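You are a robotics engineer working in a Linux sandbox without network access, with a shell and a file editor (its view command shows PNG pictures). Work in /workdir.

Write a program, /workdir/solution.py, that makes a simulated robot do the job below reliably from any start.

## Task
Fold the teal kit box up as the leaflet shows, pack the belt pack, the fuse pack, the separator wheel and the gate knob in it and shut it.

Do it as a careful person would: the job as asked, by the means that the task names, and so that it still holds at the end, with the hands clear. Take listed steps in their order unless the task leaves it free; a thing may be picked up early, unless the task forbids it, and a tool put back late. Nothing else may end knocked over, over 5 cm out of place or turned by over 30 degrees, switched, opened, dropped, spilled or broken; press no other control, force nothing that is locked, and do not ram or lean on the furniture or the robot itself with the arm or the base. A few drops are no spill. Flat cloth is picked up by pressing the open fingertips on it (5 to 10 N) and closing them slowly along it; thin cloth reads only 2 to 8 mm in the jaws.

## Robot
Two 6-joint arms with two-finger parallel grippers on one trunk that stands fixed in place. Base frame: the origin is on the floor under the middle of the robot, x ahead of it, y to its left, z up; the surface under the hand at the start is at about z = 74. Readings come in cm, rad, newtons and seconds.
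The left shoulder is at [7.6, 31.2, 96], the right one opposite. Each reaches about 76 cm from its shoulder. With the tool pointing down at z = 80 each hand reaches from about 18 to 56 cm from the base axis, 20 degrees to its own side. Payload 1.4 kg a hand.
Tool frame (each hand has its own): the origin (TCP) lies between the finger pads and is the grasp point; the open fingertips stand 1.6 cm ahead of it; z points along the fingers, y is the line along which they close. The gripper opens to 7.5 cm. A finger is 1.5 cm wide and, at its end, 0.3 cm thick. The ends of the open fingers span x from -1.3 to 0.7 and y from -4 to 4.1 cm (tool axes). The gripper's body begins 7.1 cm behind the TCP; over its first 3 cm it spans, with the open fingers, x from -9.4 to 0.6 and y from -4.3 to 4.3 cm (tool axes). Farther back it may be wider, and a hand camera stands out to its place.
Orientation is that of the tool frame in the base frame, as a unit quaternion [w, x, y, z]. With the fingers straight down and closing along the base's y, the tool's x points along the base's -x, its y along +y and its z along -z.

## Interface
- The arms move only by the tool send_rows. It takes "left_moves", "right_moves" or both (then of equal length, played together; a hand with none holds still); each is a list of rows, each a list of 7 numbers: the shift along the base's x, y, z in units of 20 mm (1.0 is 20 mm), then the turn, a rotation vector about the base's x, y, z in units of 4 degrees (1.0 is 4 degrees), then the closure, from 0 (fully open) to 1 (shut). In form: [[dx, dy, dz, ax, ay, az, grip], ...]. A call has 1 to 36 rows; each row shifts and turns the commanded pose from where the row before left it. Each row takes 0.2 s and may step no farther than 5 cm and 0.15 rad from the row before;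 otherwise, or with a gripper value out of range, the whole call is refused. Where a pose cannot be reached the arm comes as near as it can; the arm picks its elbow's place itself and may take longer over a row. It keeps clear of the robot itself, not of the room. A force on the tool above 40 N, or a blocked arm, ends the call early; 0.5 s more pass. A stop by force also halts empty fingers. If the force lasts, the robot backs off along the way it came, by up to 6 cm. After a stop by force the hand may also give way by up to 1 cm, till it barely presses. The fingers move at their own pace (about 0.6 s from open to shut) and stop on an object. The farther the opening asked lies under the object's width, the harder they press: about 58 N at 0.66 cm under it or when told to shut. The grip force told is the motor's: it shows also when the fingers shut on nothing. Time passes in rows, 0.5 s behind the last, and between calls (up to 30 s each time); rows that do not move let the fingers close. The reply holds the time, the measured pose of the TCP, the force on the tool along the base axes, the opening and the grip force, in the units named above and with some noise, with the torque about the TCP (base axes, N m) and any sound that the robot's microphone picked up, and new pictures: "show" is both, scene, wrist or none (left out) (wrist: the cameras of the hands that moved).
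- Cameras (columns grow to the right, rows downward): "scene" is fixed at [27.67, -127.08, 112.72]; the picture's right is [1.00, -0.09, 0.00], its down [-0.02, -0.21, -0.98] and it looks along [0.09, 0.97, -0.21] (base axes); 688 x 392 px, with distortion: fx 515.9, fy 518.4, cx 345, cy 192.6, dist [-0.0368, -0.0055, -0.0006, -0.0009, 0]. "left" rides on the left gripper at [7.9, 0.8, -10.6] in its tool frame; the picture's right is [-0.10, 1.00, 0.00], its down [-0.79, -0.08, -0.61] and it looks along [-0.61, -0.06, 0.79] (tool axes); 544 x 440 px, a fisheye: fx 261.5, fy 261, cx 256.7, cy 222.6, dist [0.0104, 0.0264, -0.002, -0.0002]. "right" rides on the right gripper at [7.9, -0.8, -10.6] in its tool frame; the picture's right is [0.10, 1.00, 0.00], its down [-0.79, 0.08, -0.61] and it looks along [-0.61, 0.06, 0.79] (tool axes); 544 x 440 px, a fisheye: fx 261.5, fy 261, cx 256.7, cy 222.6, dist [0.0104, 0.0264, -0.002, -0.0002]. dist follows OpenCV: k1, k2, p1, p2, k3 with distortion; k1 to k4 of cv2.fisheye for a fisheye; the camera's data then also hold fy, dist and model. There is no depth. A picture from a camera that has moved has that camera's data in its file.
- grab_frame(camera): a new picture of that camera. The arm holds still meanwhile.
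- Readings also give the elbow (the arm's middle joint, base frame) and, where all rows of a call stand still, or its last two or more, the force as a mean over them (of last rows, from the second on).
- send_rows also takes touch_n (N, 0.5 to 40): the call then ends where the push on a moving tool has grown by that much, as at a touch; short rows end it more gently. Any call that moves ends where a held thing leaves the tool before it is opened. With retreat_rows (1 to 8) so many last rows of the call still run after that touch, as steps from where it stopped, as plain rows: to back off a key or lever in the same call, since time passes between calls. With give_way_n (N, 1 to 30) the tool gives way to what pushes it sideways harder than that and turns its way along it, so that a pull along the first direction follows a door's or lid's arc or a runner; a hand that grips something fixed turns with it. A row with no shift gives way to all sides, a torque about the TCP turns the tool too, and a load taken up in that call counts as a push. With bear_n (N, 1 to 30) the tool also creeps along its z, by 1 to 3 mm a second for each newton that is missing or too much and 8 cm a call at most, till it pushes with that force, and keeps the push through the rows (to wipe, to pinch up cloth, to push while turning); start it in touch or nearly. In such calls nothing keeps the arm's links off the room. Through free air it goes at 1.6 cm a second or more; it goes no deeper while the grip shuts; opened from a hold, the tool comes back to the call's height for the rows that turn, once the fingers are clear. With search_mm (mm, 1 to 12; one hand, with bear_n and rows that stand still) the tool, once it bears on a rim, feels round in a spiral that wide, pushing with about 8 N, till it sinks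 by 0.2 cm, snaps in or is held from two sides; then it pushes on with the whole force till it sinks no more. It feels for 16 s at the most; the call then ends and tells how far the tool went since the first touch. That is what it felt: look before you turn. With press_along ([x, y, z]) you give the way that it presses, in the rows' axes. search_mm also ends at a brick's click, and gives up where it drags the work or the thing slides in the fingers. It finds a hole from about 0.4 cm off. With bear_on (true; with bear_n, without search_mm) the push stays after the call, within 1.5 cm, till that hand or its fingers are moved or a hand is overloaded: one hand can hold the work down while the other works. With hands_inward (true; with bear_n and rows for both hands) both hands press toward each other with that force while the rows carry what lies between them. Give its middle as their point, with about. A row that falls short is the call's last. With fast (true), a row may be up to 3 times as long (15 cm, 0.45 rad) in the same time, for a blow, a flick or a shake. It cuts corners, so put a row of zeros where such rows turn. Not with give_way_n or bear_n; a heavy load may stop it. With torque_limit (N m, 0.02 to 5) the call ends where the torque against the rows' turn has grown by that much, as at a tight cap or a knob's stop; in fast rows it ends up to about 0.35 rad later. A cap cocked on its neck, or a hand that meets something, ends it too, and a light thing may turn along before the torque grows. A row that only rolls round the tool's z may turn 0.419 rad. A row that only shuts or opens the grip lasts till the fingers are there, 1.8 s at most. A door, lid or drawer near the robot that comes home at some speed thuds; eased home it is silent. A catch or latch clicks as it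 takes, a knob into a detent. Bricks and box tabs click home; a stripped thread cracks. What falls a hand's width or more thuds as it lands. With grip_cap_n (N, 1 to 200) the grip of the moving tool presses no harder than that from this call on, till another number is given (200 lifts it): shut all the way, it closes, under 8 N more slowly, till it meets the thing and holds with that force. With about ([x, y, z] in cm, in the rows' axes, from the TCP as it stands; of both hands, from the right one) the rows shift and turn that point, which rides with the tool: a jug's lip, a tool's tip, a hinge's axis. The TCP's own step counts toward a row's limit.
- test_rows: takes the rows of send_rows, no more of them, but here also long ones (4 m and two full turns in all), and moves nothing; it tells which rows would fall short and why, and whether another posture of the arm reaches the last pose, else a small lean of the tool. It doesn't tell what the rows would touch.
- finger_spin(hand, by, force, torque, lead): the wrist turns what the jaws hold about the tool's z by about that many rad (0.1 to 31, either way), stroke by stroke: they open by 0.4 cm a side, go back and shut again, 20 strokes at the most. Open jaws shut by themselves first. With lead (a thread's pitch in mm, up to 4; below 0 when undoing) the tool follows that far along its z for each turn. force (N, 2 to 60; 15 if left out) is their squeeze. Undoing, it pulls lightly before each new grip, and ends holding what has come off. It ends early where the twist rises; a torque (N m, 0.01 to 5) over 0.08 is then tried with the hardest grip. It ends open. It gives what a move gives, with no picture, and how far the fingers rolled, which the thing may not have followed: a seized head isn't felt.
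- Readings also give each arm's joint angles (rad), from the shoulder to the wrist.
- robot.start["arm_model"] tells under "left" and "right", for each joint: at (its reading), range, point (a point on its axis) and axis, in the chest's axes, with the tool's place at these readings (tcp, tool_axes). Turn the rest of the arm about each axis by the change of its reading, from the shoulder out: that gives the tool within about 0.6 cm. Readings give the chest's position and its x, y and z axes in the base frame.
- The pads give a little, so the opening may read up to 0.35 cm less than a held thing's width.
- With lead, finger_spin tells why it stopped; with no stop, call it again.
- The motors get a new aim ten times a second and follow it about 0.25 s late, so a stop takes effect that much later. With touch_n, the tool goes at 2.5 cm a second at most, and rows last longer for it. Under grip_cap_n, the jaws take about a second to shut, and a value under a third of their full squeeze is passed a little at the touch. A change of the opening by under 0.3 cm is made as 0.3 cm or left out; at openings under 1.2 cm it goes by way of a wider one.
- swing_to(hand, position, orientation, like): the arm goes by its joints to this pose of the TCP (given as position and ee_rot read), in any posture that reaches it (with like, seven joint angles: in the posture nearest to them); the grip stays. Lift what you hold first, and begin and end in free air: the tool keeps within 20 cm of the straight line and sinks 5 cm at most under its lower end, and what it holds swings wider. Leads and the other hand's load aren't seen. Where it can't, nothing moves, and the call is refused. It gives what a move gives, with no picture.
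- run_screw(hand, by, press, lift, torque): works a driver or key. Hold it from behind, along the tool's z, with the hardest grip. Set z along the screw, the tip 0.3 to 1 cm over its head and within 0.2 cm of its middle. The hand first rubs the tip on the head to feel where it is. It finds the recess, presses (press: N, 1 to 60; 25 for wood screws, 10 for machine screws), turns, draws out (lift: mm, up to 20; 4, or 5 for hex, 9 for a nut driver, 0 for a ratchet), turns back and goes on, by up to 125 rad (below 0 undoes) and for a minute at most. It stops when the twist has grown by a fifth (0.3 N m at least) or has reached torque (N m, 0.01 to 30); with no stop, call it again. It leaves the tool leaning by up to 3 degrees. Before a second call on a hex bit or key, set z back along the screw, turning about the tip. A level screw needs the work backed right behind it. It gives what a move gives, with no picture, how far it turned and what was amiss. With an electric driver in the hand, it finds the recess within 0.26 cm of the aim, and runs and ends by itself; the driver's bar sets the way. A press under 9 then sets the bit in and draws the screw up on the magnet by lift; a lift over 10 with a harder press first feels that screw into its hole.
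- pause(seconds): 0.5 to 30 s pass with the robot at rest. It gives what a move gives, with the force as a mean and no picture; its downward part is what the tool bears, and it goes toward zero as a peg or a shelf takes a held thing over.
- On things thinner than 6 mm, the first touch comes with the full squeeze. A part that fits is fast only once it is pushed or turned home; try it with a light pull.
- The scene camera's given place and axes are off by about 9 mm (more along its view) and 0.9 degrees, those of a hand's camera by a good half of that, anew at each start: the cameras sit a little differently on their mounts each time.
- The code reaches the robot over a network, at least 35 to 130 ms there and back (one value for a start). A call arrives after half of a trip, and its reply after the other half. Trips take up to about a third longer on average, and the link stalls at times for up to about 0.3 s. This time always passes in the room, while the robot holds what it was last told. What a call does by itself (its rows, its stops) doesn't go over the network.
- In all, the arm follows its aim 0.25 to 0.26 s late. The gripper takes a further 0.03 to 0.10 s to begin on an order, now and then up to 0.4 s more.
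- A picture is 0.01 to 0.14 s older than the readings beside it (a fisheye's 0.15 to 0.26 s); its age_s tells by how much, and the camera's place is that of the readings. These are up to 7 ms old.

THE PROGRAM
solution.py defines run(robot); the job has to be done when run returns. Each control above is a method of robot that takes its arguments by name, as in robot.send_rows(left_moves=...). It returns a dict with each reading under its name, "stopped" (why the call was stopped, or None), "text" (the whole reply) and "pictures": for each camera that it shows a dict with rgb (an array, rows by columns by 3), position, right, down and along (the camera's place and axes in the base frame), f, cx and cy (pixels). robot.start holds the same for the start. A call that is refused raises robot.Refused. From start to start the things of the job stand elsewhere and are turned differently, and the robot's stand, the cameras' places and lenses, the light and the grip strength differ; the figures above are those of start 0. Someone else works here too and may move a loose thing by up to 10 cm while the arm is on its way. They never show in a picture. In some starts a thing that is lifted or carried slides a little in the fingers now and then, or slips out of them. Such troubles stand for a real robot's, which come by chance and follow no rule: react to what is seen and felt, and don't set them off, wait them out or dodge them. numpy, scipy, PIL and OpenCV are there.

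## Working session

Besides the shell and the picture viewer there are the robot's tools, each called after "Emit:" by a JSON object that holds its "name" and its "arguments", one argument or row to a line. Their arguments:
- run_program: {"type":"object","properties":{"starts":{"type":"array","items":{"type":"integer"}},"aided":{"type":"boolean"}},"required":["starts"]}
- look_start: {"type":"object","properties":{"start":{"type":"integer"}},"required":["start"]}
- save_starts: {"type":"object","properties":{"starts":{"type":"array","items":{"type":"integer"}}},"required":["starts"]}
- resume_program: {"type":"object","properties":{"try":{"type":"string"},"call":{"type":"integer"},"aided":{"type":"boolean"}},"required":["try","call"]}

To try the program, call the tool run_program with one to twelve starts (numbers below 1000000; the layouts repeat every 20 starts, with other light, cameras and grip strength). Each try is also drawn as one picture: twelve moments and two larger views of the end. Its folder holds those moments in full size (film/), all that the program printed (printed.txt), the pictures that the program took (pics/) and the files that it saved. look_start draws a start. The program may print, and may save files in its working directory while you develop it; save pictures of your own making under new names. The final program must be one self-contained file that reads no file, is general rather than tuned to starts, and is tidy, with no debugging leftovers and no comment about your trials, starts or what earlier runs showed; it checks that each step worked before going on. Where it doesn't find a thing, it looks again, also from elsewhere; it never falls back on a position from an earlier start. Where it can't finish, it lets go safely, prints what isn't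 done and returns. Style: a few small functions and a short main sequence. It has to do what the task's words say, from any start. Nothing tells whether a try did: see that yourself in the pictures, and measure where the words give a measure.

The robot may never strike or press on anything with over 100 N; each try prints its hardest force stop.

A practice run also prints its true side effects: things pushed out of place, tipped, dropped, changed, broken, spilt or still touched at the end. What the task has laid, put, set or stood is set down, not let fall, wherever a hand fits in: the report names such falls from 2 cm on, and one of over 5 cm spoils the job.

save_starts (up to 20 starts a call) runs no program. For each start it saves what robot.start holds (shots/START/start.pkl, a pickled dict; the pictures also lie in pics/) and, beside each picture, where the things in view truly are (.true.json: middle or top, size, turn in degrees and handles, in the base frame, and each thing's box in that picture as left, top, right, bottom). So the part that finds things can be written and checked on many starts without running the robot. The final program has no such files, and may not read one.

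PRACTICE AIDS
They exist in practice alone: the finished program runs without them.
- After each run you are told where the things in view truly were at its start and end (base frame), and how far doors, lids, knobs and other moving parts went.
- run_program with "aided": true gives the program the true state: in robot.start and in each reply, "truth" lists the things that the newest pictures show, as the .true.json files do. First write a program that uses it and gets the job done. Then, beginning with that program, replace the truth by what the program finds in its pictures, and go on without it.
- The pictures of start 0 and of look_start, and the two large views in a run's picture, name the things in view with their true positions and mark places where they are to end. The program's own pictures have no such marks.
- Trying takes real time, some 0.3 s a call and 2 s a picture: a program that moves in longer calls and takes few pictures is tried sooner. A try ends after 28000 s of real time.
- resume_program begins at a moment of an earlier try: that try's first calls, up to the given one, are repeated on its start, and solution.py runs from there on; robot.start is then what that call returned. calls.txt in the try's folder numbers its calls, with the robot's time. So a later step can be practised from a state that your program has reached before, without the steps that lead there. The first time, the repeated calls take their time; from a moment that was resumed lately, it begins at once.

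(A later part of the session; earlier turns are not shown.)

Emit:
{"name": "resume_program", "arguments": {
  "try": "027_start7",
  "call": 68,
  "aided": true
}}

```text
start 7: the program ran to its end; ended at 159 s after 21 calls; force stops 0; side effects: none; picture: runs/030_start7/film.png
truly, at the start (base frame, cm): teal kit box middle [33.8, -2.8, 74.1], turned 13.0 degrees; belt pack middle [61.7, 39.8, 74.9], turned -46.0 degrees; teal kit box inside top [33.7, -2.6, 74.3], turned 13.0 degrees; fuse pack middle [41.7, 32.3, 74.8], turned -117.0 degrees; separator wheel middle [29.7, -37.4, 74.9], turned 55.0 degrees; gate knob middle [45.6, -39.8, 75.0], turned 88.0 degrees; teal kit box back wall middle [31.3, 7.9, 74.1], turned to -0.0 degrees (shut 90.0, open 0.0); teal kit box lid middle [29.0, 18.0, 74.1], turned to 0.0 degrees (shut 90.0, open 0.0); teal kit box front wall middle [36.2, -13.4, 74.1], turned to -0.0 degrees (shut 90.0, open 0.0); teal kit box wall top middle [36.9, -16.4, 74.1], turned to -0.0 degrees (shut 90.0, open 0.0); teal kit box left front ear middle [24.1, -16.0, 74.1], turned to -0.0 degrees (shut 90.0, open 0.0); teal kit box right lid wing middle [39.9, 20.9, 74.1], turned to 0.0 degrees (shut 90.0, open 0.0); teal kit box inner wall middle [37.6, -19.4, 74.1], turned to -0.0 degrees (shut 90.0, open 0.0); teal kit box right back ear middle [43.4, 10.5, 74.1], turned to 0.0 degrees (shut 90.0, open 0.0); teal kit box left lid wing middle [17.9, 15.8, 74.1], turned to 0.0 degrees (shut 90.0, open 0.0); teal kit box left side middle [21.7, -5.6, 74.1], turned to 0.0 degrees (shut 90.0, open 0.0)
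truly, at the end (base frame, cm): teal kit box middle [40.5, -11.9, 74.1], turned -1.0 degrees; belt pack middle [61.7, 39.8, 74.9], turned -46.0 degrees; teal kit box inside top [40.5, -11.7, 74.3], turned -1.0 degrees; fuse pack middle [41.7, 32.3, 74.8], turned -117.0 degrees; separator wheel middle [29.7, -37.4, 74.9], turned 55.0 degrees; gate knob middle [45.6, -39.8, 75.0], turned 88.0 degrees; teal kit box left front ear middle [30.2, -22.5, 76.8], turned to -1.2 degrees (shut 90.0, open 0.0); teal kit box wall top middle [40.3, -25.9, 74.2], turned to 0.0 degrees (shut 90.0, open 0.0); teal kit box front wall middle [40.4, -22.8, 74.2], turned to 0.1 degrees (shut 90.0, open 0.0); teal kit box inner wall middle [40.3, -28.9, 74.2], turned to -0.0 degrees (shut 90.0, open 0.0); teal kit box lid flap middle [41.0, 19.4, 74.2], turned to 0.1 degrees (shut 90.0, open 0.0); teal kit box left side middle [30.4, -11.7, 76.9], turned to 80.2 degrees (shut 90.0, open 0.0); teal kit box right front ear middle [50.5, -22.8, 76.9], turned to -1.1 degrees (shut 90.0, open 0.0); teal kit box left lid wing middle [29.6, 10.0, 74.2], turned to 0.7 degrees (shut 90.0, open 0.0); teal kit box lid middle [40.9, 9.4, 74.1], turned to -0.0 degrees (shut 90.0, open 0.0); teal kit box right side middle [50.6, -12.0, 76.9], turned to 81.3 degrees (shut 90.0, open 0.0)
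truly, parts that move: teal kit box back wall turns from 90 (shut) to 0 (open) degrees: -0 at the start, -0 to 0.1 on the way, 0.1 at the end; teal kit box lid turns from 90 (shut) to 0 (open) degrees: 0 at the start, 0 to 0 on the way, -0 at the end; teal kit box front wall turns from 90 (shut) to 0 (open) degrees: -0 at the start, -0 to 0.1 on the way, 0.1 at the end; teal kit box wall top turns from 90 (shut) to 0 (open) degrees: -0 at the start, -0 to -0 on the way, 0 at the end; teal kit box left front ear turns from 90 (shut) to 0 (open) degrees: -0 at the start, -3 to 0.1 on the way, -1.2 at the end; teal kit box right lid wing turns from 90 (shut) to 0 (open) degrees: 0 at the start, 0 to 0.3 on the way, 0.3 at the end; teal kit box inner wall turns from 90 (shut) to 0 (open) degrees: -0 at the start, -0 to -0 on the way, -0 at the end; teal kit box right back ear turns from 90 (shut) to 0 (open) degrees: 0 at the start, -1.1 to 0 on the way, -1.1 at the end
 75 held       r [ 1.7 -5.6  0.1] off [ 0.2 -0.1  0.1] tilt [-0. -0.] F [ 2. -0. 20.]
 77 down       l [-16.8   1.2  -0.2] off [-0.4  0.7  0.2] tilt [1. 1.] F [ 2.  1. 13.]
 78 edge       l [-14.9   1.2   0.5] off [ 0.2  0.7 -0.5] tilt [ 2. -0.] F [-8.  0. -5.]
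 79 lifted     l [-12.7   1.6   3.8] off [ 0.3  1.1 -0.5] tilt [ 3. -1.] F [-11.   3.   0.] | fabaea=-1 newi=1 nesi=42 fafrea=-1 fasi=81 ([40.5, -11.9, 74.1], -1.0, 0)
 84 bent       l [-6.5  0.6  2.6] off [ 0.1  0.1 -0.2] tilt [-0.  0.] F [-6.  1.  5.] | nefrea=-3 fabaea=-1 newi=1 nesi=136 fafrea=-1 fasi=81 nebaea=-3 ([40.5, -11.8, 74.1], -1.0, 0)
 87 near side  t 151 box [ 40.17 -12.18  -1.03] true ([40.5, -11.8, 74.1], -1.0, 0) | nesi 80/89~0 nefrea -1/0~0 nebaea -1/0~0 fasi 81/86~0 fafrea -1/0~0 fabaea -1/0~0
MARK near 89
```

```bash
cd /workdir/dev; ls -la; wc -l *.py; cat p1_geometry.py
```

```text
total 26816
drwxr-xr-x 2 agent agent     4096 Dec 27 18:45 .
drwxr-xr-x 7 agent agent     4096 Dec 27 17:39 ..
-rw-r--r-- 1 agent agent     4806 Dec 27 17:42 base.py
-rw-r--r-- 1 agent agent  2137256 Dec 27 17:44 calib.pkl
-rw-r--r-- 1 agent agent     1520 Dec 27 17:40 cam.py
-rw-r--r-- 1 agent agent     5566 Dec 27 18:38 dbg.py
-rwxr-xr-x 1 agent agent     3398 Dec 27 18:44 dry.py
-rw-r--r-- 1 agent agent     1323 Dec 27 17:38 e1.py
-rw-r--r-- 1 agent agent     1017 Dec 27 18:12 e10.py
-rw-r--r-- 1 agent agent     2729 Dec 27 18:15 e11.py
-rw-r--r-- 1 agent agent      532 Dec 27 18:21 e12.py
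-rw-r--r-- 1 agent agent      852 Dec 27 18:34 e13.py
-rw-r--r-- 1 agent agent      201 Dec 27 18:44 e14.py
-rw-r--r-- 1 agent agent     1575 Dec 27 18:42 e15.py
-rw-r--r-- 1 agent agent     1260 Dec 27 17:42 e2.py
-rw-r--r-- 1 agent agent      977 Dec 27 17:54 e3.py
-rw-r--r-- 1 agent agent      855 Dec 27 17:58 e4.py
-rw-r--r-- 1 agent agent     1388 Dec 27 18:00 e5.py
-rw-r--r-- 1 agent agent      910 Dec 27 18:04 e6.py
-rw-r--r-- 1 agent agent      671 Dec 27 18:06 e7.py
-rw-r--r-- 1 agent agent     1644 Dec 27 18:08 e8.py
-rw-r--r-- 1 agent agent     2715 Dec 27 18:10 e9.py
-rw-r--r-- 1 agent agent     2074 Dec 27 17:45 errmodel.py
-rw-r--r-- 1 agent agent     4365 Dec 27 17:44 flatfit.py
-rw-r--r-- 1 agent agent      273 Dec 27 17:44 lg.py
-rw-r--r-- 1 agent agent     3756 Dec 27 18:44 lib.py
-rw-r--r-- 1 agent agent 25034528 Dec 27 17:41 median.npy
-rwxr-xr-x 1 agent agent      626 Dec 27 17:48 mk.py
-rw-r--r-- 1 agent agent      763 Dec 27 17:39 mont.py
-rw-r--r-- 1 agent agent     1376 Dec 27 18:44 opt.py
-rw-r--r-- 1 agent agent     3013 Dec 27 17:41 outline.py
-rw-r--r-- 1 agent agent     9945 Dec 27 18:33 p1_geometry.py
-rw-r--r-- 1 agent agent     9226 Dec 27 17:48 p2_belief.py
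-rw-r--r-- 1 agent agent     6586 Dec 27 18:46 p3_rig.py
-rw-r--r-- 1 agent agent     6212 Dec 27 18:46 p4_fold.py
-rw-r--r-- 1 agent agent    52189 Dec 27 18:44 probe.pkl
-rw-r--r-- 1 agent agent      546 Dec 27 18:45 show.py
-rw-r--r-- 1 agent agent     1083 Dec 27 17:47 t1.py
-rw-r--r-- 1 agent agent     1499 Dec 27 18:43 t10.py
-rw-r--r-- 1 agent agent     1107 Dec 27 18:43 t11.py
-rw-r--r-- 1 agent agent      300 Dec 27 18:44 t12.py
-rw-r--r-- 1 agent agent     1162 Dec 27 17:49 t2.py
-rw-r--r-- 1 agent agent      369 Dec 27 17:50 t3.py
-rw-r--r-- 1 agent agent      217 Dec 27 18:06 t4.py
-rw-r--r-- 1 agent agent     1226 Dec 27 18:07 t5.py
-rw-r--r-- 1 agent agent     2267 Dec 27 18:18 t6.py
-rw-r--r-- 1 agent agent      747 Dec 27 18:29 t7.py
-rw-r--r-- 1 agent agent     1414 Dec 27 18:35 t8.py
-rw-r--r-- 1 agent agent      948 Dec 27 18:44 t9.py
-rw-r--r-- 1 agent agent      750 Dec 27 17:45 tips.py
-rw-r--r-- 1 agent agent     1569 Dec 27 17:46 tips2.py
  120 base.py
   35 cam.py
   99 dbg.py
   57 dry.py
   20 e1.py
   18 e10.py
   45 e11.py
   10 e12.py
   13 e13.py
    4 e14.py
   24 e15.py
   26 e2.py
   20 e3.py
   17 e4.py
   22 e5.py
   15 e6.py
   12 e7.py
   29 e8.py
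   45 e9.py
   37 errmodel.py
   70 flatfit.py
    6 lg.py
   80 lib.py
   13 mk.py
   13 mont.py
   22 opt.py
   55 outline.py
  237 p1_geometry.py
  186 p2_belief.py
  129 p3_rig.py
  131 p4_fold.py
    9 show.py
   22 t1.py
   29 t10.py
   20 t11.py
    4 t12.py
   21 t2.py
    9 t3.py
    5 t4.py
   17 t5.py
   35 t6.py
   17 t7.py
   19 t8.py
   13 t9.py
   14 tips.py
   27 tips2.py
 1871 total
import cv2
import numpy as np
from scipy.ndimage import map_coordinates
from scipy.spatial.transform import Rotation

HANDS = ("left", "right")
TABLE = 74.0  # height of the bench; lengths are in cm and angles in degrees throughout
CARD = 0.15  # half the card's thickness


class Failed(Exception):
    """A step that could not be done."""


# ---------------------------------------------------------------- poses (4 x 4 matrices)

X, Y, Z = np.eye(3)


def turn(axis, deg, at=(0, 0, 0)):
    """Rotation about the unit vector `axis` through the point `at`."""
    k = np.array([[0, -axis[2], axis[1]], [axis[2], 0, -axis[0]], [-axis[1], axis[0], 0]])
    a = np.radians(deg)
    t = np.eye(4)
    t[:3, :3] += np.sin(a) * k + (1 - np.cos(a)) * k @ k
    t[:3, 3] = at - t[:3, :3] @ at
    return t


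def shift(*v):
    t = np.eye(4)
    t[:3, 3] = np.hstack(v)
    return t


def twist(v):
    """Pose from a shift and a rotation vector."""
    angle = np.linalg.norm(v[3:])
    return shift(v[:3]) @ turn(v[3:] / max(angle, 1e-12), angle)


def frame(position, axes):
    t = shift(position)
    t[:3, :3] = Rotation.from_matrix(np.array(axes, float).T).as_matrix()
    return t


def apply(t, points):
    return np.asarray(points, float) @ t[:3, :3].T + t[:3, 3]


def between(a, b):
    """Shift and rotation vector that lead from pose a to pose b."""
    return np.r_[b[:3, 3] - a[:3, 3], Rotation.from_matrix(b[:3, :3] @ a[:3, :3].T).as_rotvec(degrees=True)]


def moved(a, step):
    b = twist(np.r_[0, 0, 0, step[3:]]) @ a
    b[:3, 3] = a[:3, 3] + step[:3]
    return b


inv = np.linalg.inv


def unit(v):
    return v / np.maximum(np.linalg.norm(v, axis=-1, keepdims=True), 1e-9)


# ---------------------------------------------------------------- the arms

JOINTS = [0, 1, 3, 4, 5, 6]
# What the readings may be off by: joint zeros, sag per N m, the arm's foot, the camera's mount.
ARM_ERRORS = np.r_[1, 2, 2, 3, 2, 2, 0.1, 0.15, 0.6, 1, 0.8, 0.5, 0.4, 0.4, 0.8, 0.1, 0.55, 0.55, 0.55, 0.6, 0.6, 0.6]
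JOINT_SPRINGS = np.array([5, 5, 5, 0.175, 0.175, 0.175])  # N m for each degree that a joint is off its aim
LINK_MASSES = np.array([1.47, 0.98, 0.47, 0.4, 0.6])


class Arm:
    def __init__(self, start, hand):
        model, chest = start["arm_model"][hand], np.array(start["chest position"])
        self.zero = np.degrees(model["at"])[JOINTS]
        self.limits = np.degrees(model["range"])[JOINTS]
        self.points = np.array(model["point"])[JOINTS] + chest
        self.axes = unit(np.array(model["axis"])[JOINTS])
        self.tool = frame(model["tcp"] + chest, model["tool_axes"])

    def chain(self, q):
        """Tool pose, joint places and joint axes as the robot reads them at the joint angles q."""
        t, points, axes = np.eye(4), [], []
        for axis, point, change in zip(self.axes, self.points, q - self.zero):
            points.append(apply(t, point))
            axes.append(t[:3, :3] @ axis)
            t = t @ turn(axis, change, point)
        return t @ self.tool, np.array(points), np.array(axes)

    def error(self, q, errors):
        """The transform from the tool's read pose to its true one."""
        tool, points, axes = self.chain(q)
        weights = np.vstack([(points[1:5] + points[2:]) / 2, apply(tool, (-3.5, 0, -9))])
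        torque = [0.098 * LINK_MASSES[j:] @ np.cross(weights[j:] - points[j + 1], -Z) @ axes[j + 1] for j in range(4)]
        true = self.chain(q + errors[:6] + np.r_[0, errors[6:10] * torque, 0])[0]
        foot = shift(self.points[0])
        return foot @ twist(errors[10:16]) @ inv(foot) @ true @ inv(tool)

    def lead(self, q, force):
        """The transform by which the aim has to lead the tool for it to push with this force."""
        tool, points, axes = self.chain(q)
        torque = np.cross(axes, apply(tool, (0, 0, 1.5)) - points) @ force / 100
        return self.chain(q + torque / JOINT_SPRINGS)[0] @ inv(tool)

    def solve(self, pose, q):
        """Joint angles near q for a read pose, and how far they miss it."""
        for _ in range(30):
            tool, points, axes = self.chain(q)
            miss = between(tool, pose) * [1, 1, 1, 0.3, 0.3, 0.3]
            if np.linalg.norm(miss) < 0.02:
                break
            jacobian = np.vstack([np.radians(np.cross(axes, tool[:3, 3] - points).T), 0.3 * axes.T])
            step = np.linalg.solve(jacobian.T @ jacobian + 2e-4 * np.eye(6), jacobian.T @ miss)
            q = np.clip(q + step * min(1, 30 / np.abs(step).max()), *self.limits.T)
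        return q, np.linalg.norm(miss)


# ---------------------------------------------------------------- the box
# Box frame: origin in the middle of the floor, x toward the far side wall, y toward the lid.

def both_halves(half):
    return half + [(-x, y) for x, y in half[::-1]]


def box_panels():
    """Each panel's parent, a point on its crease, the crease's axis and its outline in the flat blank."""
    panels = {
        "floor": (None, None, None, both_halves([(9.65, -8.17), (9.65, 8.17)])),
        "front": ("floor", (0, -8.17, 0), -X, both_halves([(9.65, -13.66), (9.65, -8.17)])),
        "rim": ("front", (0, -13.66, 0), -X, both_halves([(9.4, -14.34), (9.4, -13.66)])),
        "inner": ("rim", (0, -14.34, 0), -X, both_halves([(9.1, -19.6), (9.4, -14.34)])),
        "back": ("floor", (0, 8.17, 0), X, both_halves([(9.6, 8.17), (9.6, 13.66)])),
        "lid": ("back", (0, 13.66, 0), X, both_halves([(9.24, 13.66), (9.24, 28.96)])),
        "flap": ("lid", (0, 28.96, 0), X, both_halves([(8.7, 28.96), (7.5, 33.55)])),
    }
    side = [(9.65, -7.8), (15.15, -7.8), (15.15, 7.8), (9.65, 7.8)]
    ear = [(9.95, 7.8), (14.96, 7.8), (14.96, 11.78), (14, 13.75), (9.95, 13.75)]
    wing = [(9.24, 14.2), (10.6, 14.8), (11.9, 16), (12.96, 17.6), (13.86, 19.5), (13.86, 26.4), (9.24, 28.25)]
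    for name, s in (("near", -1), ("far", 1)):
        panels[name + " side"] = ("floor", (9.65 * s, 0, 0), -s * Y, [(s * x, y) for x, y in side][::s])
        panels[name + " wing"] = ("lid", (9.24 * s, 0, 0), -s * Y, [(s * x, y) for x, y in wing][::s])
        for end, e in (("front", -1), ("back", 1)):
            outline = [(s * x, e * y) for x, y in ear][::s * e]
            panels[f"{name} {end} ear"] = (name + " side", (0, 7.8 * e, 0), e * X, outline)
    return panels


PANELS = box_panels()
CREASES = list(PANELS)[1:]


def panel_poses(angles):
    """For each panel, the transform from the flat blank to the box frame."""
    poses = {"floor": np.eye(4)}
    for name in CREASES:
        parent, at, axis, _ = PANELS[name]
        poses[name] = poses[parent] @ turn(axis, angles.get(name, 0), at)
    return poses


def edge_samples():
    """Points along all panel edges, with outward normals, panel numbers and whether the edge is a cut one."""
    rows = []
    for number, (_, _, _, outline) in enumerate(PANELS.values()):
        for a, b in zip(np.array(outline), np.roll(outline, -1, 0)):
            length, along = np.linalg.norm(b - a), unit(b - a)
            for t in np.arange(0.35, length - 0.25, 0.5):
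                p, normal = a + t * along, np.array([along[1], -along[0]])
                joined = any(cv2.pointPolygonTest(np.float32(o[3]), tuple(p + 0.03 * normal), False) > 0
                             for o in PANELS.values())
                rows.append([*p, 0, *normal, 0, number, not joined])
    rows = np.array(rows)
    return rows[:, :3], rows[:, 3:6], rows[:, 6].astype(int), rows[:, 7] > 0


EDGE_POINTS, EDGE_NORMALS, EDGE_PANEL, EDGE_CUT = edge_samples()


def first_hit(poses, eye, points):
    """Where the rays from eye through points first meet the card, in units of the way to the points."""
    nearest = np.full(len(points), np.inf)
    for name, pose in poses.items():
        back = inv(pose)
        e, p = apply(back, eye), apply(back, points)
        t = e[2] / (e[2] - p[:, 2] + 1e-12)
        hit = (e + t[:, None] * (p - e))[:, :2]
        corners = np.array(PANELS[name][3])
        normals = (np.roll(corners, -1, 0) - corners)[:, ::-1] * [1, -1]
        inside = (hit @ normals.T < (corners * normals).sum(1)).all(1) & (t > 0)
        nearest[inside] = np.minimum(nearest, t)[inside]
    return nearest


# ---------------------------------------------------------------- pictures

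def project(picture, points):
    """Pixels of points given in the camera's frame."""
    k = picture["dist"]
    r = np.hypot(points[..., 0], points[..., 1]) + 1e-9
    a = np.arctan2(r, points[..., 2])
    if picture["model"] == "fisheye":
        radius = a * np.polyval([k[3], k[2], k[1], k[0], 1], np.minimum(a, 1.6) ** 2)
    else:
        a = np.tan(np.minimum(a, 1.0))
        radius = a * np.polyval([k[4], k[1], k[0], 1], a ** 2)
    return points[..., :2] * (radius / r)[..., None] * [picture["f"], picture["fy"]] + [picture["cx"], picture["cy"]]


def sample(image, pixels):
    return map_coordinates(image, [pixels[..., 1], pixels[..., 0]], order=1)


def tealness(rgb):
    rgb = cv2.GaussianBlur(rgb.astype(np.float32), (0, 0), 0.6)
    return (rgb[..., 1] - rgb[..., 0]) / (rgb.sum(-1) + 30)


def fingertip_pixels(images):
    """The two open fingertips, from several pictures of one hand camera: only the fingers stay dark in all."""
    value = cv2.GaussianBlur(np.max([image.max(-1) for image in images], 0).astype(np.float32), (0, 0), 0.6)
    level = (np.percentile(value[240:330, 100:420], 15) + np.percentile(value[120:200, 120:400], 10)) / 2
    dark = cv2.resize(value, None, fx=4, fy=4, interpolation=cv2.INTER_CUBIC) < level
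    labels = cv2.connectedComponents(dark[:1200].astype(np.uint8))[1]
    tips = []
    for left in (440, 1160):
        strip = labels[:, left:left + 480]
        rows, columns = np.nonzero(strip == np.bincount(strip[1040:1160].ravel(), minlength=2)[1:].argmax() + 1)
        top = rows < rows.min() + 12
        tips.append([columns[top].mean() + left, rows[top].mean()])
    return (np.array(tips) - 1.5) / 4
```

```bash
cd /workdir/dev; cat p2_belief.py
```

```text
# ---------------------------------------------------------------- what is known of arms and box

ARM_PART = {hand: slice(22 * i, 22 * i + 22) for i, hand in enumerate(HANDS)}
BOX_PART, CREASE_PART, PLAY_PART = slice(44, 47), slice(47, 47 + len(CREASES)), slice(-6, None)
PLAY = np.r_[0.08, 0.08, 0.08, 0.2, 0.2, 0.2]  # what a single picture's pose is off by, beyond the arm's errors
WIDE_SEARCH = (40, 30, 20, 14, 9, 6, 4, 3)
SEEN_TIPS = np.array([[0.55, -3.85, 1.35], [0.55, 3.85, 1.35]])  # in the tool frame


class View:
    """A hand camera's picture with the arm's readings."""

    def __init__(self, hand, picture, readings):
        self.hand, self.picture = hand, picture
        self.q = read_joints(readings, hand)
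        self.tool = read_pose(readings, hand)
        self.camera = frame(picture["position"], [picture[axis] for axis in ("right", "down", "along")])
        self.teal = tealness(picture["rgb"])
        self.value = cv2.GaussianBlur(picture["rgb"].max(-1).astype(np.float32), (0, 0), 0.6)


def read_joints(readings, hand):
    return np.degrees(readings[hand + "_joint angles"])[JOINTS]


def read_pose(readings, hand):
    return frame(readings[hand + "_position"], Rotation.from_quat(np.roll(readings[hand + "_ee_rot"], -1)).as_matrix().T)


class Belief:
    """A Kalman filter over both arms' errors, the box's place and its crease angles, fed with edges in pictures."""

    def __init__(self, start):
        self.arms = {hand: Arm(start, hand) for hand in HANDS}
        spread = np.r_[ARM_ERRORS, ARM_ERRORS, 3, 3, 5, np.full(len(CREASES), 0.1), PLAY]
        self.x, self.cov = np.zeros(len(spread)), np.diag(spread ** 2)

    def box(self, x=None):
        bx, by, yaw = (self.x if x is None else x)[BOX_PART]
        return shift(bx, by, TABLE + CARD) @ turn(Z, yaw)

    def angles(self, x=None):
        return dict(zip(CREASES, (self.x if x is None else x)[CREASE_PART]))

    def error(self, hand, q, x=None):
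        return self.arms[hand].error(q, (self.x if x is None else x)[ARM_PART[hand]])

    def camera(self, view, x=None):
        x = self.x if x is None else x
        return self.error(view.hand, view.q, x) @ view.camera @ twist(x[ARM_PART[view.hand]][16:]) @ twist(x[PLAY_PART])

    def loosen(self, cm, deg):
        """The box may have moved by about so much."""
        self.cov[BOX_PART, BOX_PART] += np.diag([cm, cm, deg]) ** 2

    def expect(self, crease, angle, spread):
        self.reset(CREASE_PART.start + CREASES.index(crease), angle, spread)

    def reset(self, i, mean, spread):
        self.x[i], self.cov[i], self.cov[:, i] = mean, 0, 0
        self.cov[i, i] = spread ** 2

    def jacobian(self, function, x, indices):
        value = function(x)
        jacobian = np.zeros(value.shape + x.shape)
        for i in indices:
            nudged = x.copy()
            nudged[i] += 1e-3
            jacobian[..., i] = (function(nudged) - value) * 1e3
        return value, jacobian

    def solve(self, x, jacobian, residual, weight):
        """One Gauss-Newton step from x: the new mean and covariance."""
        prior = inv(self.cov)
        cov = inv(prior + jacobian.T @ (jacobian * weight[:, None]))
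        return x + cov @ (jacobian.T @ (weight * residual) + prior @ (self.x - x)), cov

    def see_fingertips(self, views):
        """Fixes where the camera sits on its hand."""
        view, part = views[0], ARM_PART[views[0].hand]
        tips = fingertip_pixels([v.picture["rgb"] for v in views]).ravel()
        mount = np.mean([inv(v.tool) @ v.camera for v in views], 0)
        x = self.x
        for _ in range(3):
            pixels, jacobian = self.jacobian(
                lambda s: project(view.picture, apply(inv(mount @ twist(s[part][16:])), SEEN_TIPS)).ravel(),
                x, range(part.start + 16, part.stop))
            x, cov = self.solve(x, jacobian, tips - pixels, np.full(4, 0.4 ** -2))
        self.x, self.cov = x, cov

    def outline(self, view, x):
        """The points of the box's outline that the camera should see: their places in the blank and panel numbers."""
        poses = panel_poses(self.angles(x))
        stack = np.array(list(poses.values()))[EDGE_PANEL]
        eye = (inv(self.box(x)) @ self.camera(view, x))[:3, 3]
        points = np.einsum("nij,nj->ni", stack[:, :3, :3], EDGE_POINTS) + stack[:, :3, 3]
        normals, faces = np.einsum("nij,nj->ni", stack[:, :3, :3], EDGE_NORMALS), stack[:, :3, 2]
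        outward = np.cross(np.cross(faces, normals), points - eye)
        outward = unit(outward * np.sign((outward * normals).sum(1))[:, None])
        face = np.sign((outward * faces).sum(1))[:, None] * CARD
        free = np.isinf(first_hit(poses, eye, points + 0.4 * outward))
        free &= np.isinf(first_hit(poses, eye, points + 0.15 * outward))
        return (EDGE_POINTS + face * Z)[free], EDGE_PANEL[free], (points + face * faces)[free], outward[free]

    def fit(self, view, widths):
        """Fits the box's outline to a picture, searching so many pixels far in turn. Changes nothing."""
        for i, spread in enumerate(PLAY):
            self.reset(i - 6, 0, spread)
        x, everything = self.x.copy(), np.arange(len(self.x))
        for width in widths:
            flat, panel, points, outward = self.outline(view, x)
            to_camera = inv(self.camera(view, x)) @ self.box(x)
            pixels = project(view.picture, apply(to_camera, points))
            normals = unit(project(view.picture, apply(to_camera, points + 0.05 * outward)) - pixels)
            offset, found, expected = find_edges(view, pixels, normals, width)
            flat, panel, normals = np.c_[flat, np.ones(len(flat))][found], panel[found], normals[found]
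            targets = (pixels[found] * normals).sum(1) + offset[found]

            def places(s):
                return inv(self.camera(view, s)) @ self.box(s) @ np.array(list(panel_poses(self.angles(s)).values()))

            poses, changes = self.jacobian(places, x, np.r_[everything[ARM_PART[view.hand]], everything[44:]])

            def across(p):
                return (project(view.picture, np.einsum("nij,nj->ni", p[panel, :3], flat)) * normals).sum(1)

            now = across(poses)
            jacobian = np.array([(across(poses + 1e-3 * changes[..., i]) - now) * 1e3 for i in everything]).T
            start, scale = x, max(0.7, width / 5)
            for _ in range(4):
                residual = targets - now - jacobian @ (x - start)
                x, cov = self.solve(x, jacobian, residual, 0.5 / (scale ** 2 + residual ** 2))
        return x, cov, int((np.abs(residual) < 1.2).sum()), int(expected.sum())

    def see(self, view, widths=(20, 14, 9, 6, 4, 3)):
        x, cov, matched, expected = self.fit(view, widths)
        if matched > 25:
            self.x, self.cov = x, cov
        return matched, expected


def find_edges(view, pixels, normals, width):
    """Along each normal: the offset of the teal card's edge, whether one was found and whether one was due."""
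    steps = np.arange(-width - 3, width + 3.1, 0.5)
    line = pixels[:, None] + normals[:, None] * steps[:, None]
    teal, value = sample(view.teal, line), sample(view.value, line)
    drop = teal[:, 4:-8] - teal[:, 8:-4]
    steps, rows = steps[6:-6], np.arange(len(line))
    score = drop * ((teal[:, :-12] > 0.05) & (teal[:, 12:] < -0.03) & (value[:, 12:] > 70))
    best = (score * np.exp(-(steps / width) ** 2)).argmax(1).clip(1, len(steps) - 2)
    a, b, c = (drop[rows, best + i] for i in (-1, 0, 1))
    offset = steps[best] + 0.5 * np.clip(0.5 * (a - c) / np.minimum(a - 2 * b + c, -1e-6), -1, 1)
    return offset, score[rows, best] > 0.05, value.min(1) > 70


def blank_guesses(belief, view):
    """The places at which the flat blank, either way round, best covers the teal that a view shows on the bench."""
    gx, gy = np.meshgrid(np.arange(0, 90.0), np.arange(-60, 60.0), indexing="ij")
    grid = np.stack([gx, gy, np.full_like(gx, TABLE)], -1)
    teal = sample(view.teal, project(view.picture, apply(inv(belief.camera(view)), grid)))
    evidence = np.float32(teal > 0.06) - np.float32(teal < -0.06)
    guesses = []
    for yaw in range(-90, 270, 3):
        stencil = np.zeros((73, 73), np.float32)
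        for *_, outline in PANELS.values():
            corners = apply(turn(Z, yaw), np.c_[outline, np.zeros(len(outline))])[:, 1::-1] + 36
            cv2.fillPoly(stencil, [np.int32(corners.round())], 1)
        score = cv2.filter2D(evidence, -1, stencil, borderType=cv2.BORDER_CONSTANT)
        guesses.append((score.max(), gx.flat[score.argmax()], gy.flat[score.argmax()], yaw))
    return [max(guesses[:60])[1:], max(guesses[60:])[1:]]


def find_blank(belief, view):
    """Finds the flat blank in a view, knowing nothing of its place. Tells whether it did."""
    fits = []
    for guess in blank_guesses(belief, view):
        for i, mean, spread in zip(range(BOX_PART.start, BOX_PART.stop), guess, (10, 10, 15)):
            belief.reset(i, mean, spread)
        fits.append(belief.fit(view, WIDE_SEARCH))
    x, cov, matched, expected = max(fits, key=lambda f: f[2])
    if matched > max(120, 0.75 * expected):
        belief.x, belief.cov = x, cov
        return True
    return False
```

```bash
cd /workdir/dev; cat p3_rig.py; cat p4_fold.py
```

```text
# ---------------------------------------------------------------- moving and looking

TIP = np.array([0.3, 0, 1.6])  # the end of the shut fingers, in the tool frame
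OPEN, SHUT = 0.0, 1.0


def hand_at(tip, yaw=0, lean=(0, 0)):
    """Tool pose with the fingers' end at `tip`. At yaw 0 the camera is toward -x; the wrist leans toward `lean`."""
    tilt = twist(np.r_[0, 0, 0, -lean[1], lean[0], 0])
    return shift(tip) @ tilt @ turn(Z, yaw) @ turn(Y, 180) @ shift(-TIP)


def finger_at(tip, yaw, lean, side, gap=7.5):
    """As hand_at, for the end of one open finger: the one on this side (+1 or -1) along the tool's y."""
    return hand_at(tip, yaw, lean) @ shift(0, -side * (gap / 2 + 0.15), 0)


class Rig:
    """The robot, moved in true coordinates."""

    def __init__(self, robot):
        self.robot, self.now = robot, robot.start
        self.belief = Belief(robot.start)
        self.aim = {hand: read_pose(self.now, hand) for hand in HANDS}
        self.goal = dict(self.aim)
        self.push = {hand: np.zeros(3) for hand in HANDS}
        self.grip = {hand: float(np.clip(1 - self.now[hand + "_grip_width"] / 7.5, 0, 1)) for hand in HANDS}

    @property
    def box(self):
        return self.belief.box()

    def pose(self, hand):
        """Where the tool truly is."""
        return self.belief.error(hand, read_joints(self.now, hand)) @ read_pose(self.now, hand)

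    def tip(self, hand, side=0):
        """Where the fingers' end is, or that of the finger on one side, in the box frame."""
        return apply(inv(self.box) @ self.pose(hand), TIP + side * (self.now[hand + "_grip_width"] / 2 + 0.15) * Y)

    def aims(self, hand, poses, pushes):
        """What to tell the arm for the tool to be at these true poses and to push with these forces."""
        arm, q, aims = self.belief.arms[hand], read_joints(self.now, hand), []
        for pose, push in zip(poses, pushes):
            for _ in range(2):
                q, miss = arm.solve(inv(self.belief.error(hand, q)) @ pose, q)
            if miss > 0.1 or q[2] < 32:
                raise Failed(f"a place is out of the {hand} arm's reach")
            aims.append(arm.lead(q, push) @ inv(self.belief.error(hand, q)) @ pose)
        return aims

    def move(self, paths, speed=10, grip=None, push=None, **options):
        """Takes hands through lists of true poses in step, at `speed` cm/s. Tells whether they got through.

        `grip` and `push` give a hand's closure and force: one for all of its poses, or one for each.
        """
        ends = {hand: [pose @ shift(TIP) for pose in [self.goal[hand], *path]] for hand, path in paths.items()}
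        steps = {hand: np.array([between(a, b) for a, b in zip(way, way[1:])]) for hand, way in ends.items()}
        pushes = {hand: np.vstack([self.push[hand], np.broadcast_to((push or {}).get(hand, 0), (len(path), 3))])
                  for hand, path in paths.items()}
        cm, deg = 0.2 * speed, min(0.6 * speed + 2, 7)
        counts = np.max([np.linalg.norm(steps[hand][:, :3], axis=1) / cm + np.linalg.norm(np.diff(pushes[hand], axis=0), axis=1) / 2.5
                         for hand in paths] + [np.linalg.norm(step[:, 3:], axis=1) / deg for step in steps.values()], 0)
        legs = [(leg, (i + 1) / n) for leg, n in enumerate(np.ceil(counts + 1e-6).astype(int)) for i in range(n)]
        rows = {}
        for hand, path in paths.items():
            poses = [moved(ends[hand][leg], t * steps[hand][leg]) @ shift(-TIP) for leg, t in legs]
            forces = [(1 - t) * pushes[hand][leg] + t * pushes[hand][leg + 1] for leg, t in legs]
            grips = np.broadcast_to((grip or {}).get(hand, self.grip[hand]), len(path))
            rows[hand] = list(zip(self.aims(hand, poses, forces), poses, forces, [grips[leg] for leg, _ in legs]))
        return all(self.send({hand: rows[hand][first:first + 36] for hand in rows}, **options) for first in range(0, len(legs), 36))

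    def send(self, rows, **options):
        moves = {hand + "_moves": [[*(between(a[0], b[0]) / [2, 2, 2, 4, 4, 4]).tolist(), float(b[3])]
                                   for a, b in zip([[self.aim[hand]]] + way, way)] for hand, way in rows.items()}
        self.now = self.robot.send_rows(**moves, **options)
        through = not self.now["stopped"] and "row " not in self.now["text"]
        for hand, way in rows.items():
            here = read_pose(self.now, hand), self.pose(hand), np.zeros(3), way[-1][3]
            self.aim[hand], self.goal[hand], self.push[hand], self.grip[hand] = way[-1] if through else here
        return through

    def go(self, hand, *poses, grip=None, push=(0, 0, 0), **options):
        """Takes one hand through poses, with forces, in the box frame."""
        return self.move({hand: [self.box @ pose for pose in poses]}, grip=None if grip is None else {hand: grip},
                         push={hand: np.array(push) @ self.box[:3, :3].T}, **options)

    def view(self, hand):
        return View(hand, self.robot.grab_frame(camera=hand)["pictures"][hand], self.now)

    def look(self, hand, widths=(30, 20, 14, 9, 6, 4, 3)):
        return self.belief.see(self.view(hand), widths)

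    def press(self, hand, pose, force):
        """Presses down at a pose that just touches, with at least so many newtons."""
        push = 0.4 * force
        for _ in range(4):
            self.go(hand, shift(0, 0, -0.2) @ pose, push=-push * Z, speed=4)
            lacking = force - self.now[hand + "_force"][2]
            if lacking < 1:
                break
            push += min(0.7 * lacking + 1, 6)

    def settle(self):
        self.now = self.robot.pause(seconds=0.5)


def survey(rig):
    """Finds the blank, and calibrates both arms on it."""
    belief, views = rig.belief, {hand: [] for hand in HANDS}
    stations = [((36, 22, 94), -20, (0, 0)), ((40, 14, 90), -80, (0, 15)), ((42, 12, 88), 10, (-15, 20)),
                ((34, 14, 88), -45, (10, 20))]
    for (x, y, z), yaw, (ahead, out) in stations:
        rig.move({hand: [hand_at((x, s * y - 3, z), s * yaw, (ahead, s * out))] for hand, s in zip(HANDS, (1, -1))},
                 speed=15)
        rig.settle()
        for hand in HANDS:
            views[hand].append(rig.view(hand))
    for hand in HANDS:
        belief.see_fingertips(views[hand])
    every = views["right"] + views["left"]
    first = next((view for view in every if find_blank(belief, view)), None)
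    if first is None:
        raise Failed("the flat box was not found")
    for view in every:
        if view is not first:
            belief.see(view, WIDE_SEARCH)


# ---------------------------------------------------------------- folding

OUTWARD = {"left": 1, "right": -1}  # each hand's own side, along y
OTHER = {"left": "right", "right": "left"}


def park(rig, *hands):
    """Takes hands up and out to their own sides, one after the other."""
    for hand in hands:
        s, pose = OUTWARD[hand], rig.goal[hand]
        up = shift(0, 0, max(0, TABLE + 7 - apply(pose, TIP)[2])) @ pose
        aside = shift(0, 8 * s * (s * pose[1, 3] < 12), 0) @ up
        rig.move({hand: [up, aside, hand_at((34, 26 * s, 84), -60 * s, (0, 15 * s))]}, speed=12)


def enter(rig, hand, pose, grip):
    """Brings a hand from its own side to just above a pose."""
    up = shift(0, 0, 7 - apply(pose, TIP)[2]) @ pose
    rig.go(hand, shift(0, 8 * OUTWARD[hand], 0) @ up, up, grip=grip, speed=12)


def hold(rig, hand, pose, force=20):
    """Holds the card down with the shut fingers."""
    rig.go(hand, shift(0, 0, 0.8) @ pose)
    rig.press(hand, pose, force)


class Flap:
    """A panel beside a flat one: where on its crease it is worked on, by which hand, and how the other one holds."""

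    def __init__(self, crease, hand, spot, out, length, lean, holder):
        self.crease, self.hand, self.length, self.lean, self.holder = crease, hand, length, lean, holder
        self.spot, self.out = np.r_[spot, 0.0], np.r_[out, 0.0]
        self.yaw = -90 * OUTWARD[hand] * abs(out[0])
        self.side = int(np.sign(hand_at((0, 0, 0), self.yaw)[:3, 1] @ self.out))

    def at(self, x, z, gap=7.5, lean=0):
        """The outer finger's end x outside the crease and z above it."""
        aside = 22 * OUTWARD[self.hand] * abs(self.out[0]) * Y
        return finger_at(self.spot + x * self.out + z * Z, self.yaw, (aside + (self.lean + lean) * self.out)[:2], self.side, gap)

    def finger(self, rig):
        """Where the outer finger's end is: how far outside the crease, and how far above it."""
        tip = rig.tip(self.hand, self.side) - self.spot
        return np.array([tip @ self.out, tip[2]])


def polar(radius, angle):
    return radius * np.array([np.cos(np.radians(angle)), np.sin(np.radians(angle))])


def lift_edge(rig, flap):
    """Leans a fingertip on a flat panel's edge and draws it up by friction, so that it stays ajar."""
    hand, length = flap.hand, flap.length
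    rig.go(hand, flap.at(length + 1.3, 0.8), grip=OPEN)
    rig.press(hand, flap.at(length + 1.3, -CARD), 11)
    note(rig, "down", [hand], side=flap.side)
    down, pressed = rig.push[hand][2] * Z, flap.at(length, -CARD - 0.2)
    flap.spot[2] = np.clip(flap.finger(rig)[1] + 0.35, -0.4, 0.5)
    rig.go(hand, pressed, flap.at(*polar(length, 9)), push=[down - 9 * flap.out, -9 * flap.out], speed=1.5)
    note(rig, "edge", [hand], side=flap.side)
    off = flap.finger(rig)[0] - length
    if abs(off) > 1.5:
        return False
    flap.spot += off * flap.out
    rig.go(hand, *[flap.at(*polar(length, a)) for a in (22, 35, 48)], push=-9 * flap.out, speed=3)
    note(rig, "lifted", [hand], side=flap.side, cam=hand)
    up = flap.finger(rig)[0] > polar(length, 48)[0] - 2.2
    rig.go(hand, flap.at(*polar(length, 35)), flap.at(length + 0.7, 2.2), speed=4)
    return up


def bend_over(rig, flap, angle):
    """Pushes a panel that stands ajar over to `angle`, holds it there a while and lets it spring back."""
    hand, length, radius = flap.hand, flap.length, flap.length - 1.7
    rig.go(hand, flap.at(length + 0.7, 2.2), flap.at(length + 0.7, 0.4), grip=OPEN, speed=5)
    way = [(flap.at(*polar(length, a) - (0, 1.6)), -4 * flap.out, OPEN) for a in (25, 40, 55)]
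    for a in np.linspace(75, angle + 4, 6):
        gap, normal = np.interp(a, (75, 120), (6.5, 3)), polar(1, a + 90)
        way.append((flap.at(*polar(radius, a) - 0.25 * normal, gap, np.interp(a, (75, 120), (2, 10))),
                    3.5 * (normal[0] * flap.out + normal[1] * Z), 1 - gap / 7.5))
    poses, pushes, grips = zip(*way)
    rig.go(hand, *poses, poses[-1], push=[*pushes, 2.5 * pushes[-1]], grip=[*grips, grips[-1]], speed=4)
    rig.now = rig.robot.pause(seconds=8)
    note(rig, "bent", [hand], side=flap.side, cam=hand)
    rig.go(hand, *poses[-2:3:-1], flap.at(2, radius + 0.3, 3), flap.at(2, length + 1.5, 3), speed=6)


def fold(rig, flap, angle):
    helper = OTHER[flap.hand]
    first = "right" if flap.spot[1] < 10 else "left"
    for hand in first, OTHER[first]:
        enter(rig, hand, *((flap.holder, SHUT) if hand == helper else (flap.at(flap.length + 1, 0), OPEN)))
        if hand == helper:
            hold(rig, helper, flap.holder)
    note(rig, "held", [helper])
    if lift_edge(rig, flap):
        bend_over(rig, flap, angle)
    rig.belief.expect(flap.crease, 0.64 * (angle - 13), 10)
    rig.belief.loosen(0.4, 1)
    rig.look(flap.hand)
    compare(rig, flap.crease)
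    park(rig, OTHER[first], first)


def drag(rig, x, y, yaw):
    """Slides the flat blank along the bench under both hands."""
    spots = {"left": hand_at((0, 19, CARD), -20, (0, 15)), "right": hand_at((0, -4, CARD), 20, (0, -15))}
    rig.move({hand: [rig.box @ shift(0, 0, z) @ spots[hand] for z in (8, 1)] for hand in HANDS}, grip=dict.fromkeys(HANDS, SHUT))
    for hand in HANDS:
        rig.press(hand, spots[hand], 8)
    held = np.array([rig.tip(hand)[:2] @ (1, 1j) for hand in HANDS])
    place, goal = rig.belief.x[BOX_PART], np.array([x, y, yaw])
    aim = place.copy()
    for _ in range(3):
        way = np.linspace(aim, aim + goal - place, 4)[1:]
        aim = way[-1]
        rig.move({hand: [shift(*p[:2], TABLE + CARD - 0.3) @ turn(Z, p[2]) @ spots[hand] for p in way] for hand in HANDS}, speed=5, push=dict(rig.push))
        tips = np.array([apply(rig.pose(hand), TIP)[:2] @ (1, 1j) for hand in HANDS])
        angle = np.angle(np.diff(tips) / np.diff(held))[0]
        middle = tips.mean() - held.mean() * np.exp(1j * angle)
        place[:] = middle.real, middle.imag, np.degrees(angle)
        print("   drag", place)
        if np.abs((goal - place) / (0.5, 0.7, 2)).max() < 1:
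            break
    rig.move({hand: [shift(0, 0, z) @ rig.pose(hand) for z in (1, 10)] for hand in HANDS})
    rig.belief.loosen(2, 5)
    for hand in HANDS:
        rig.look(hand, WIDE_SEARCH)
```

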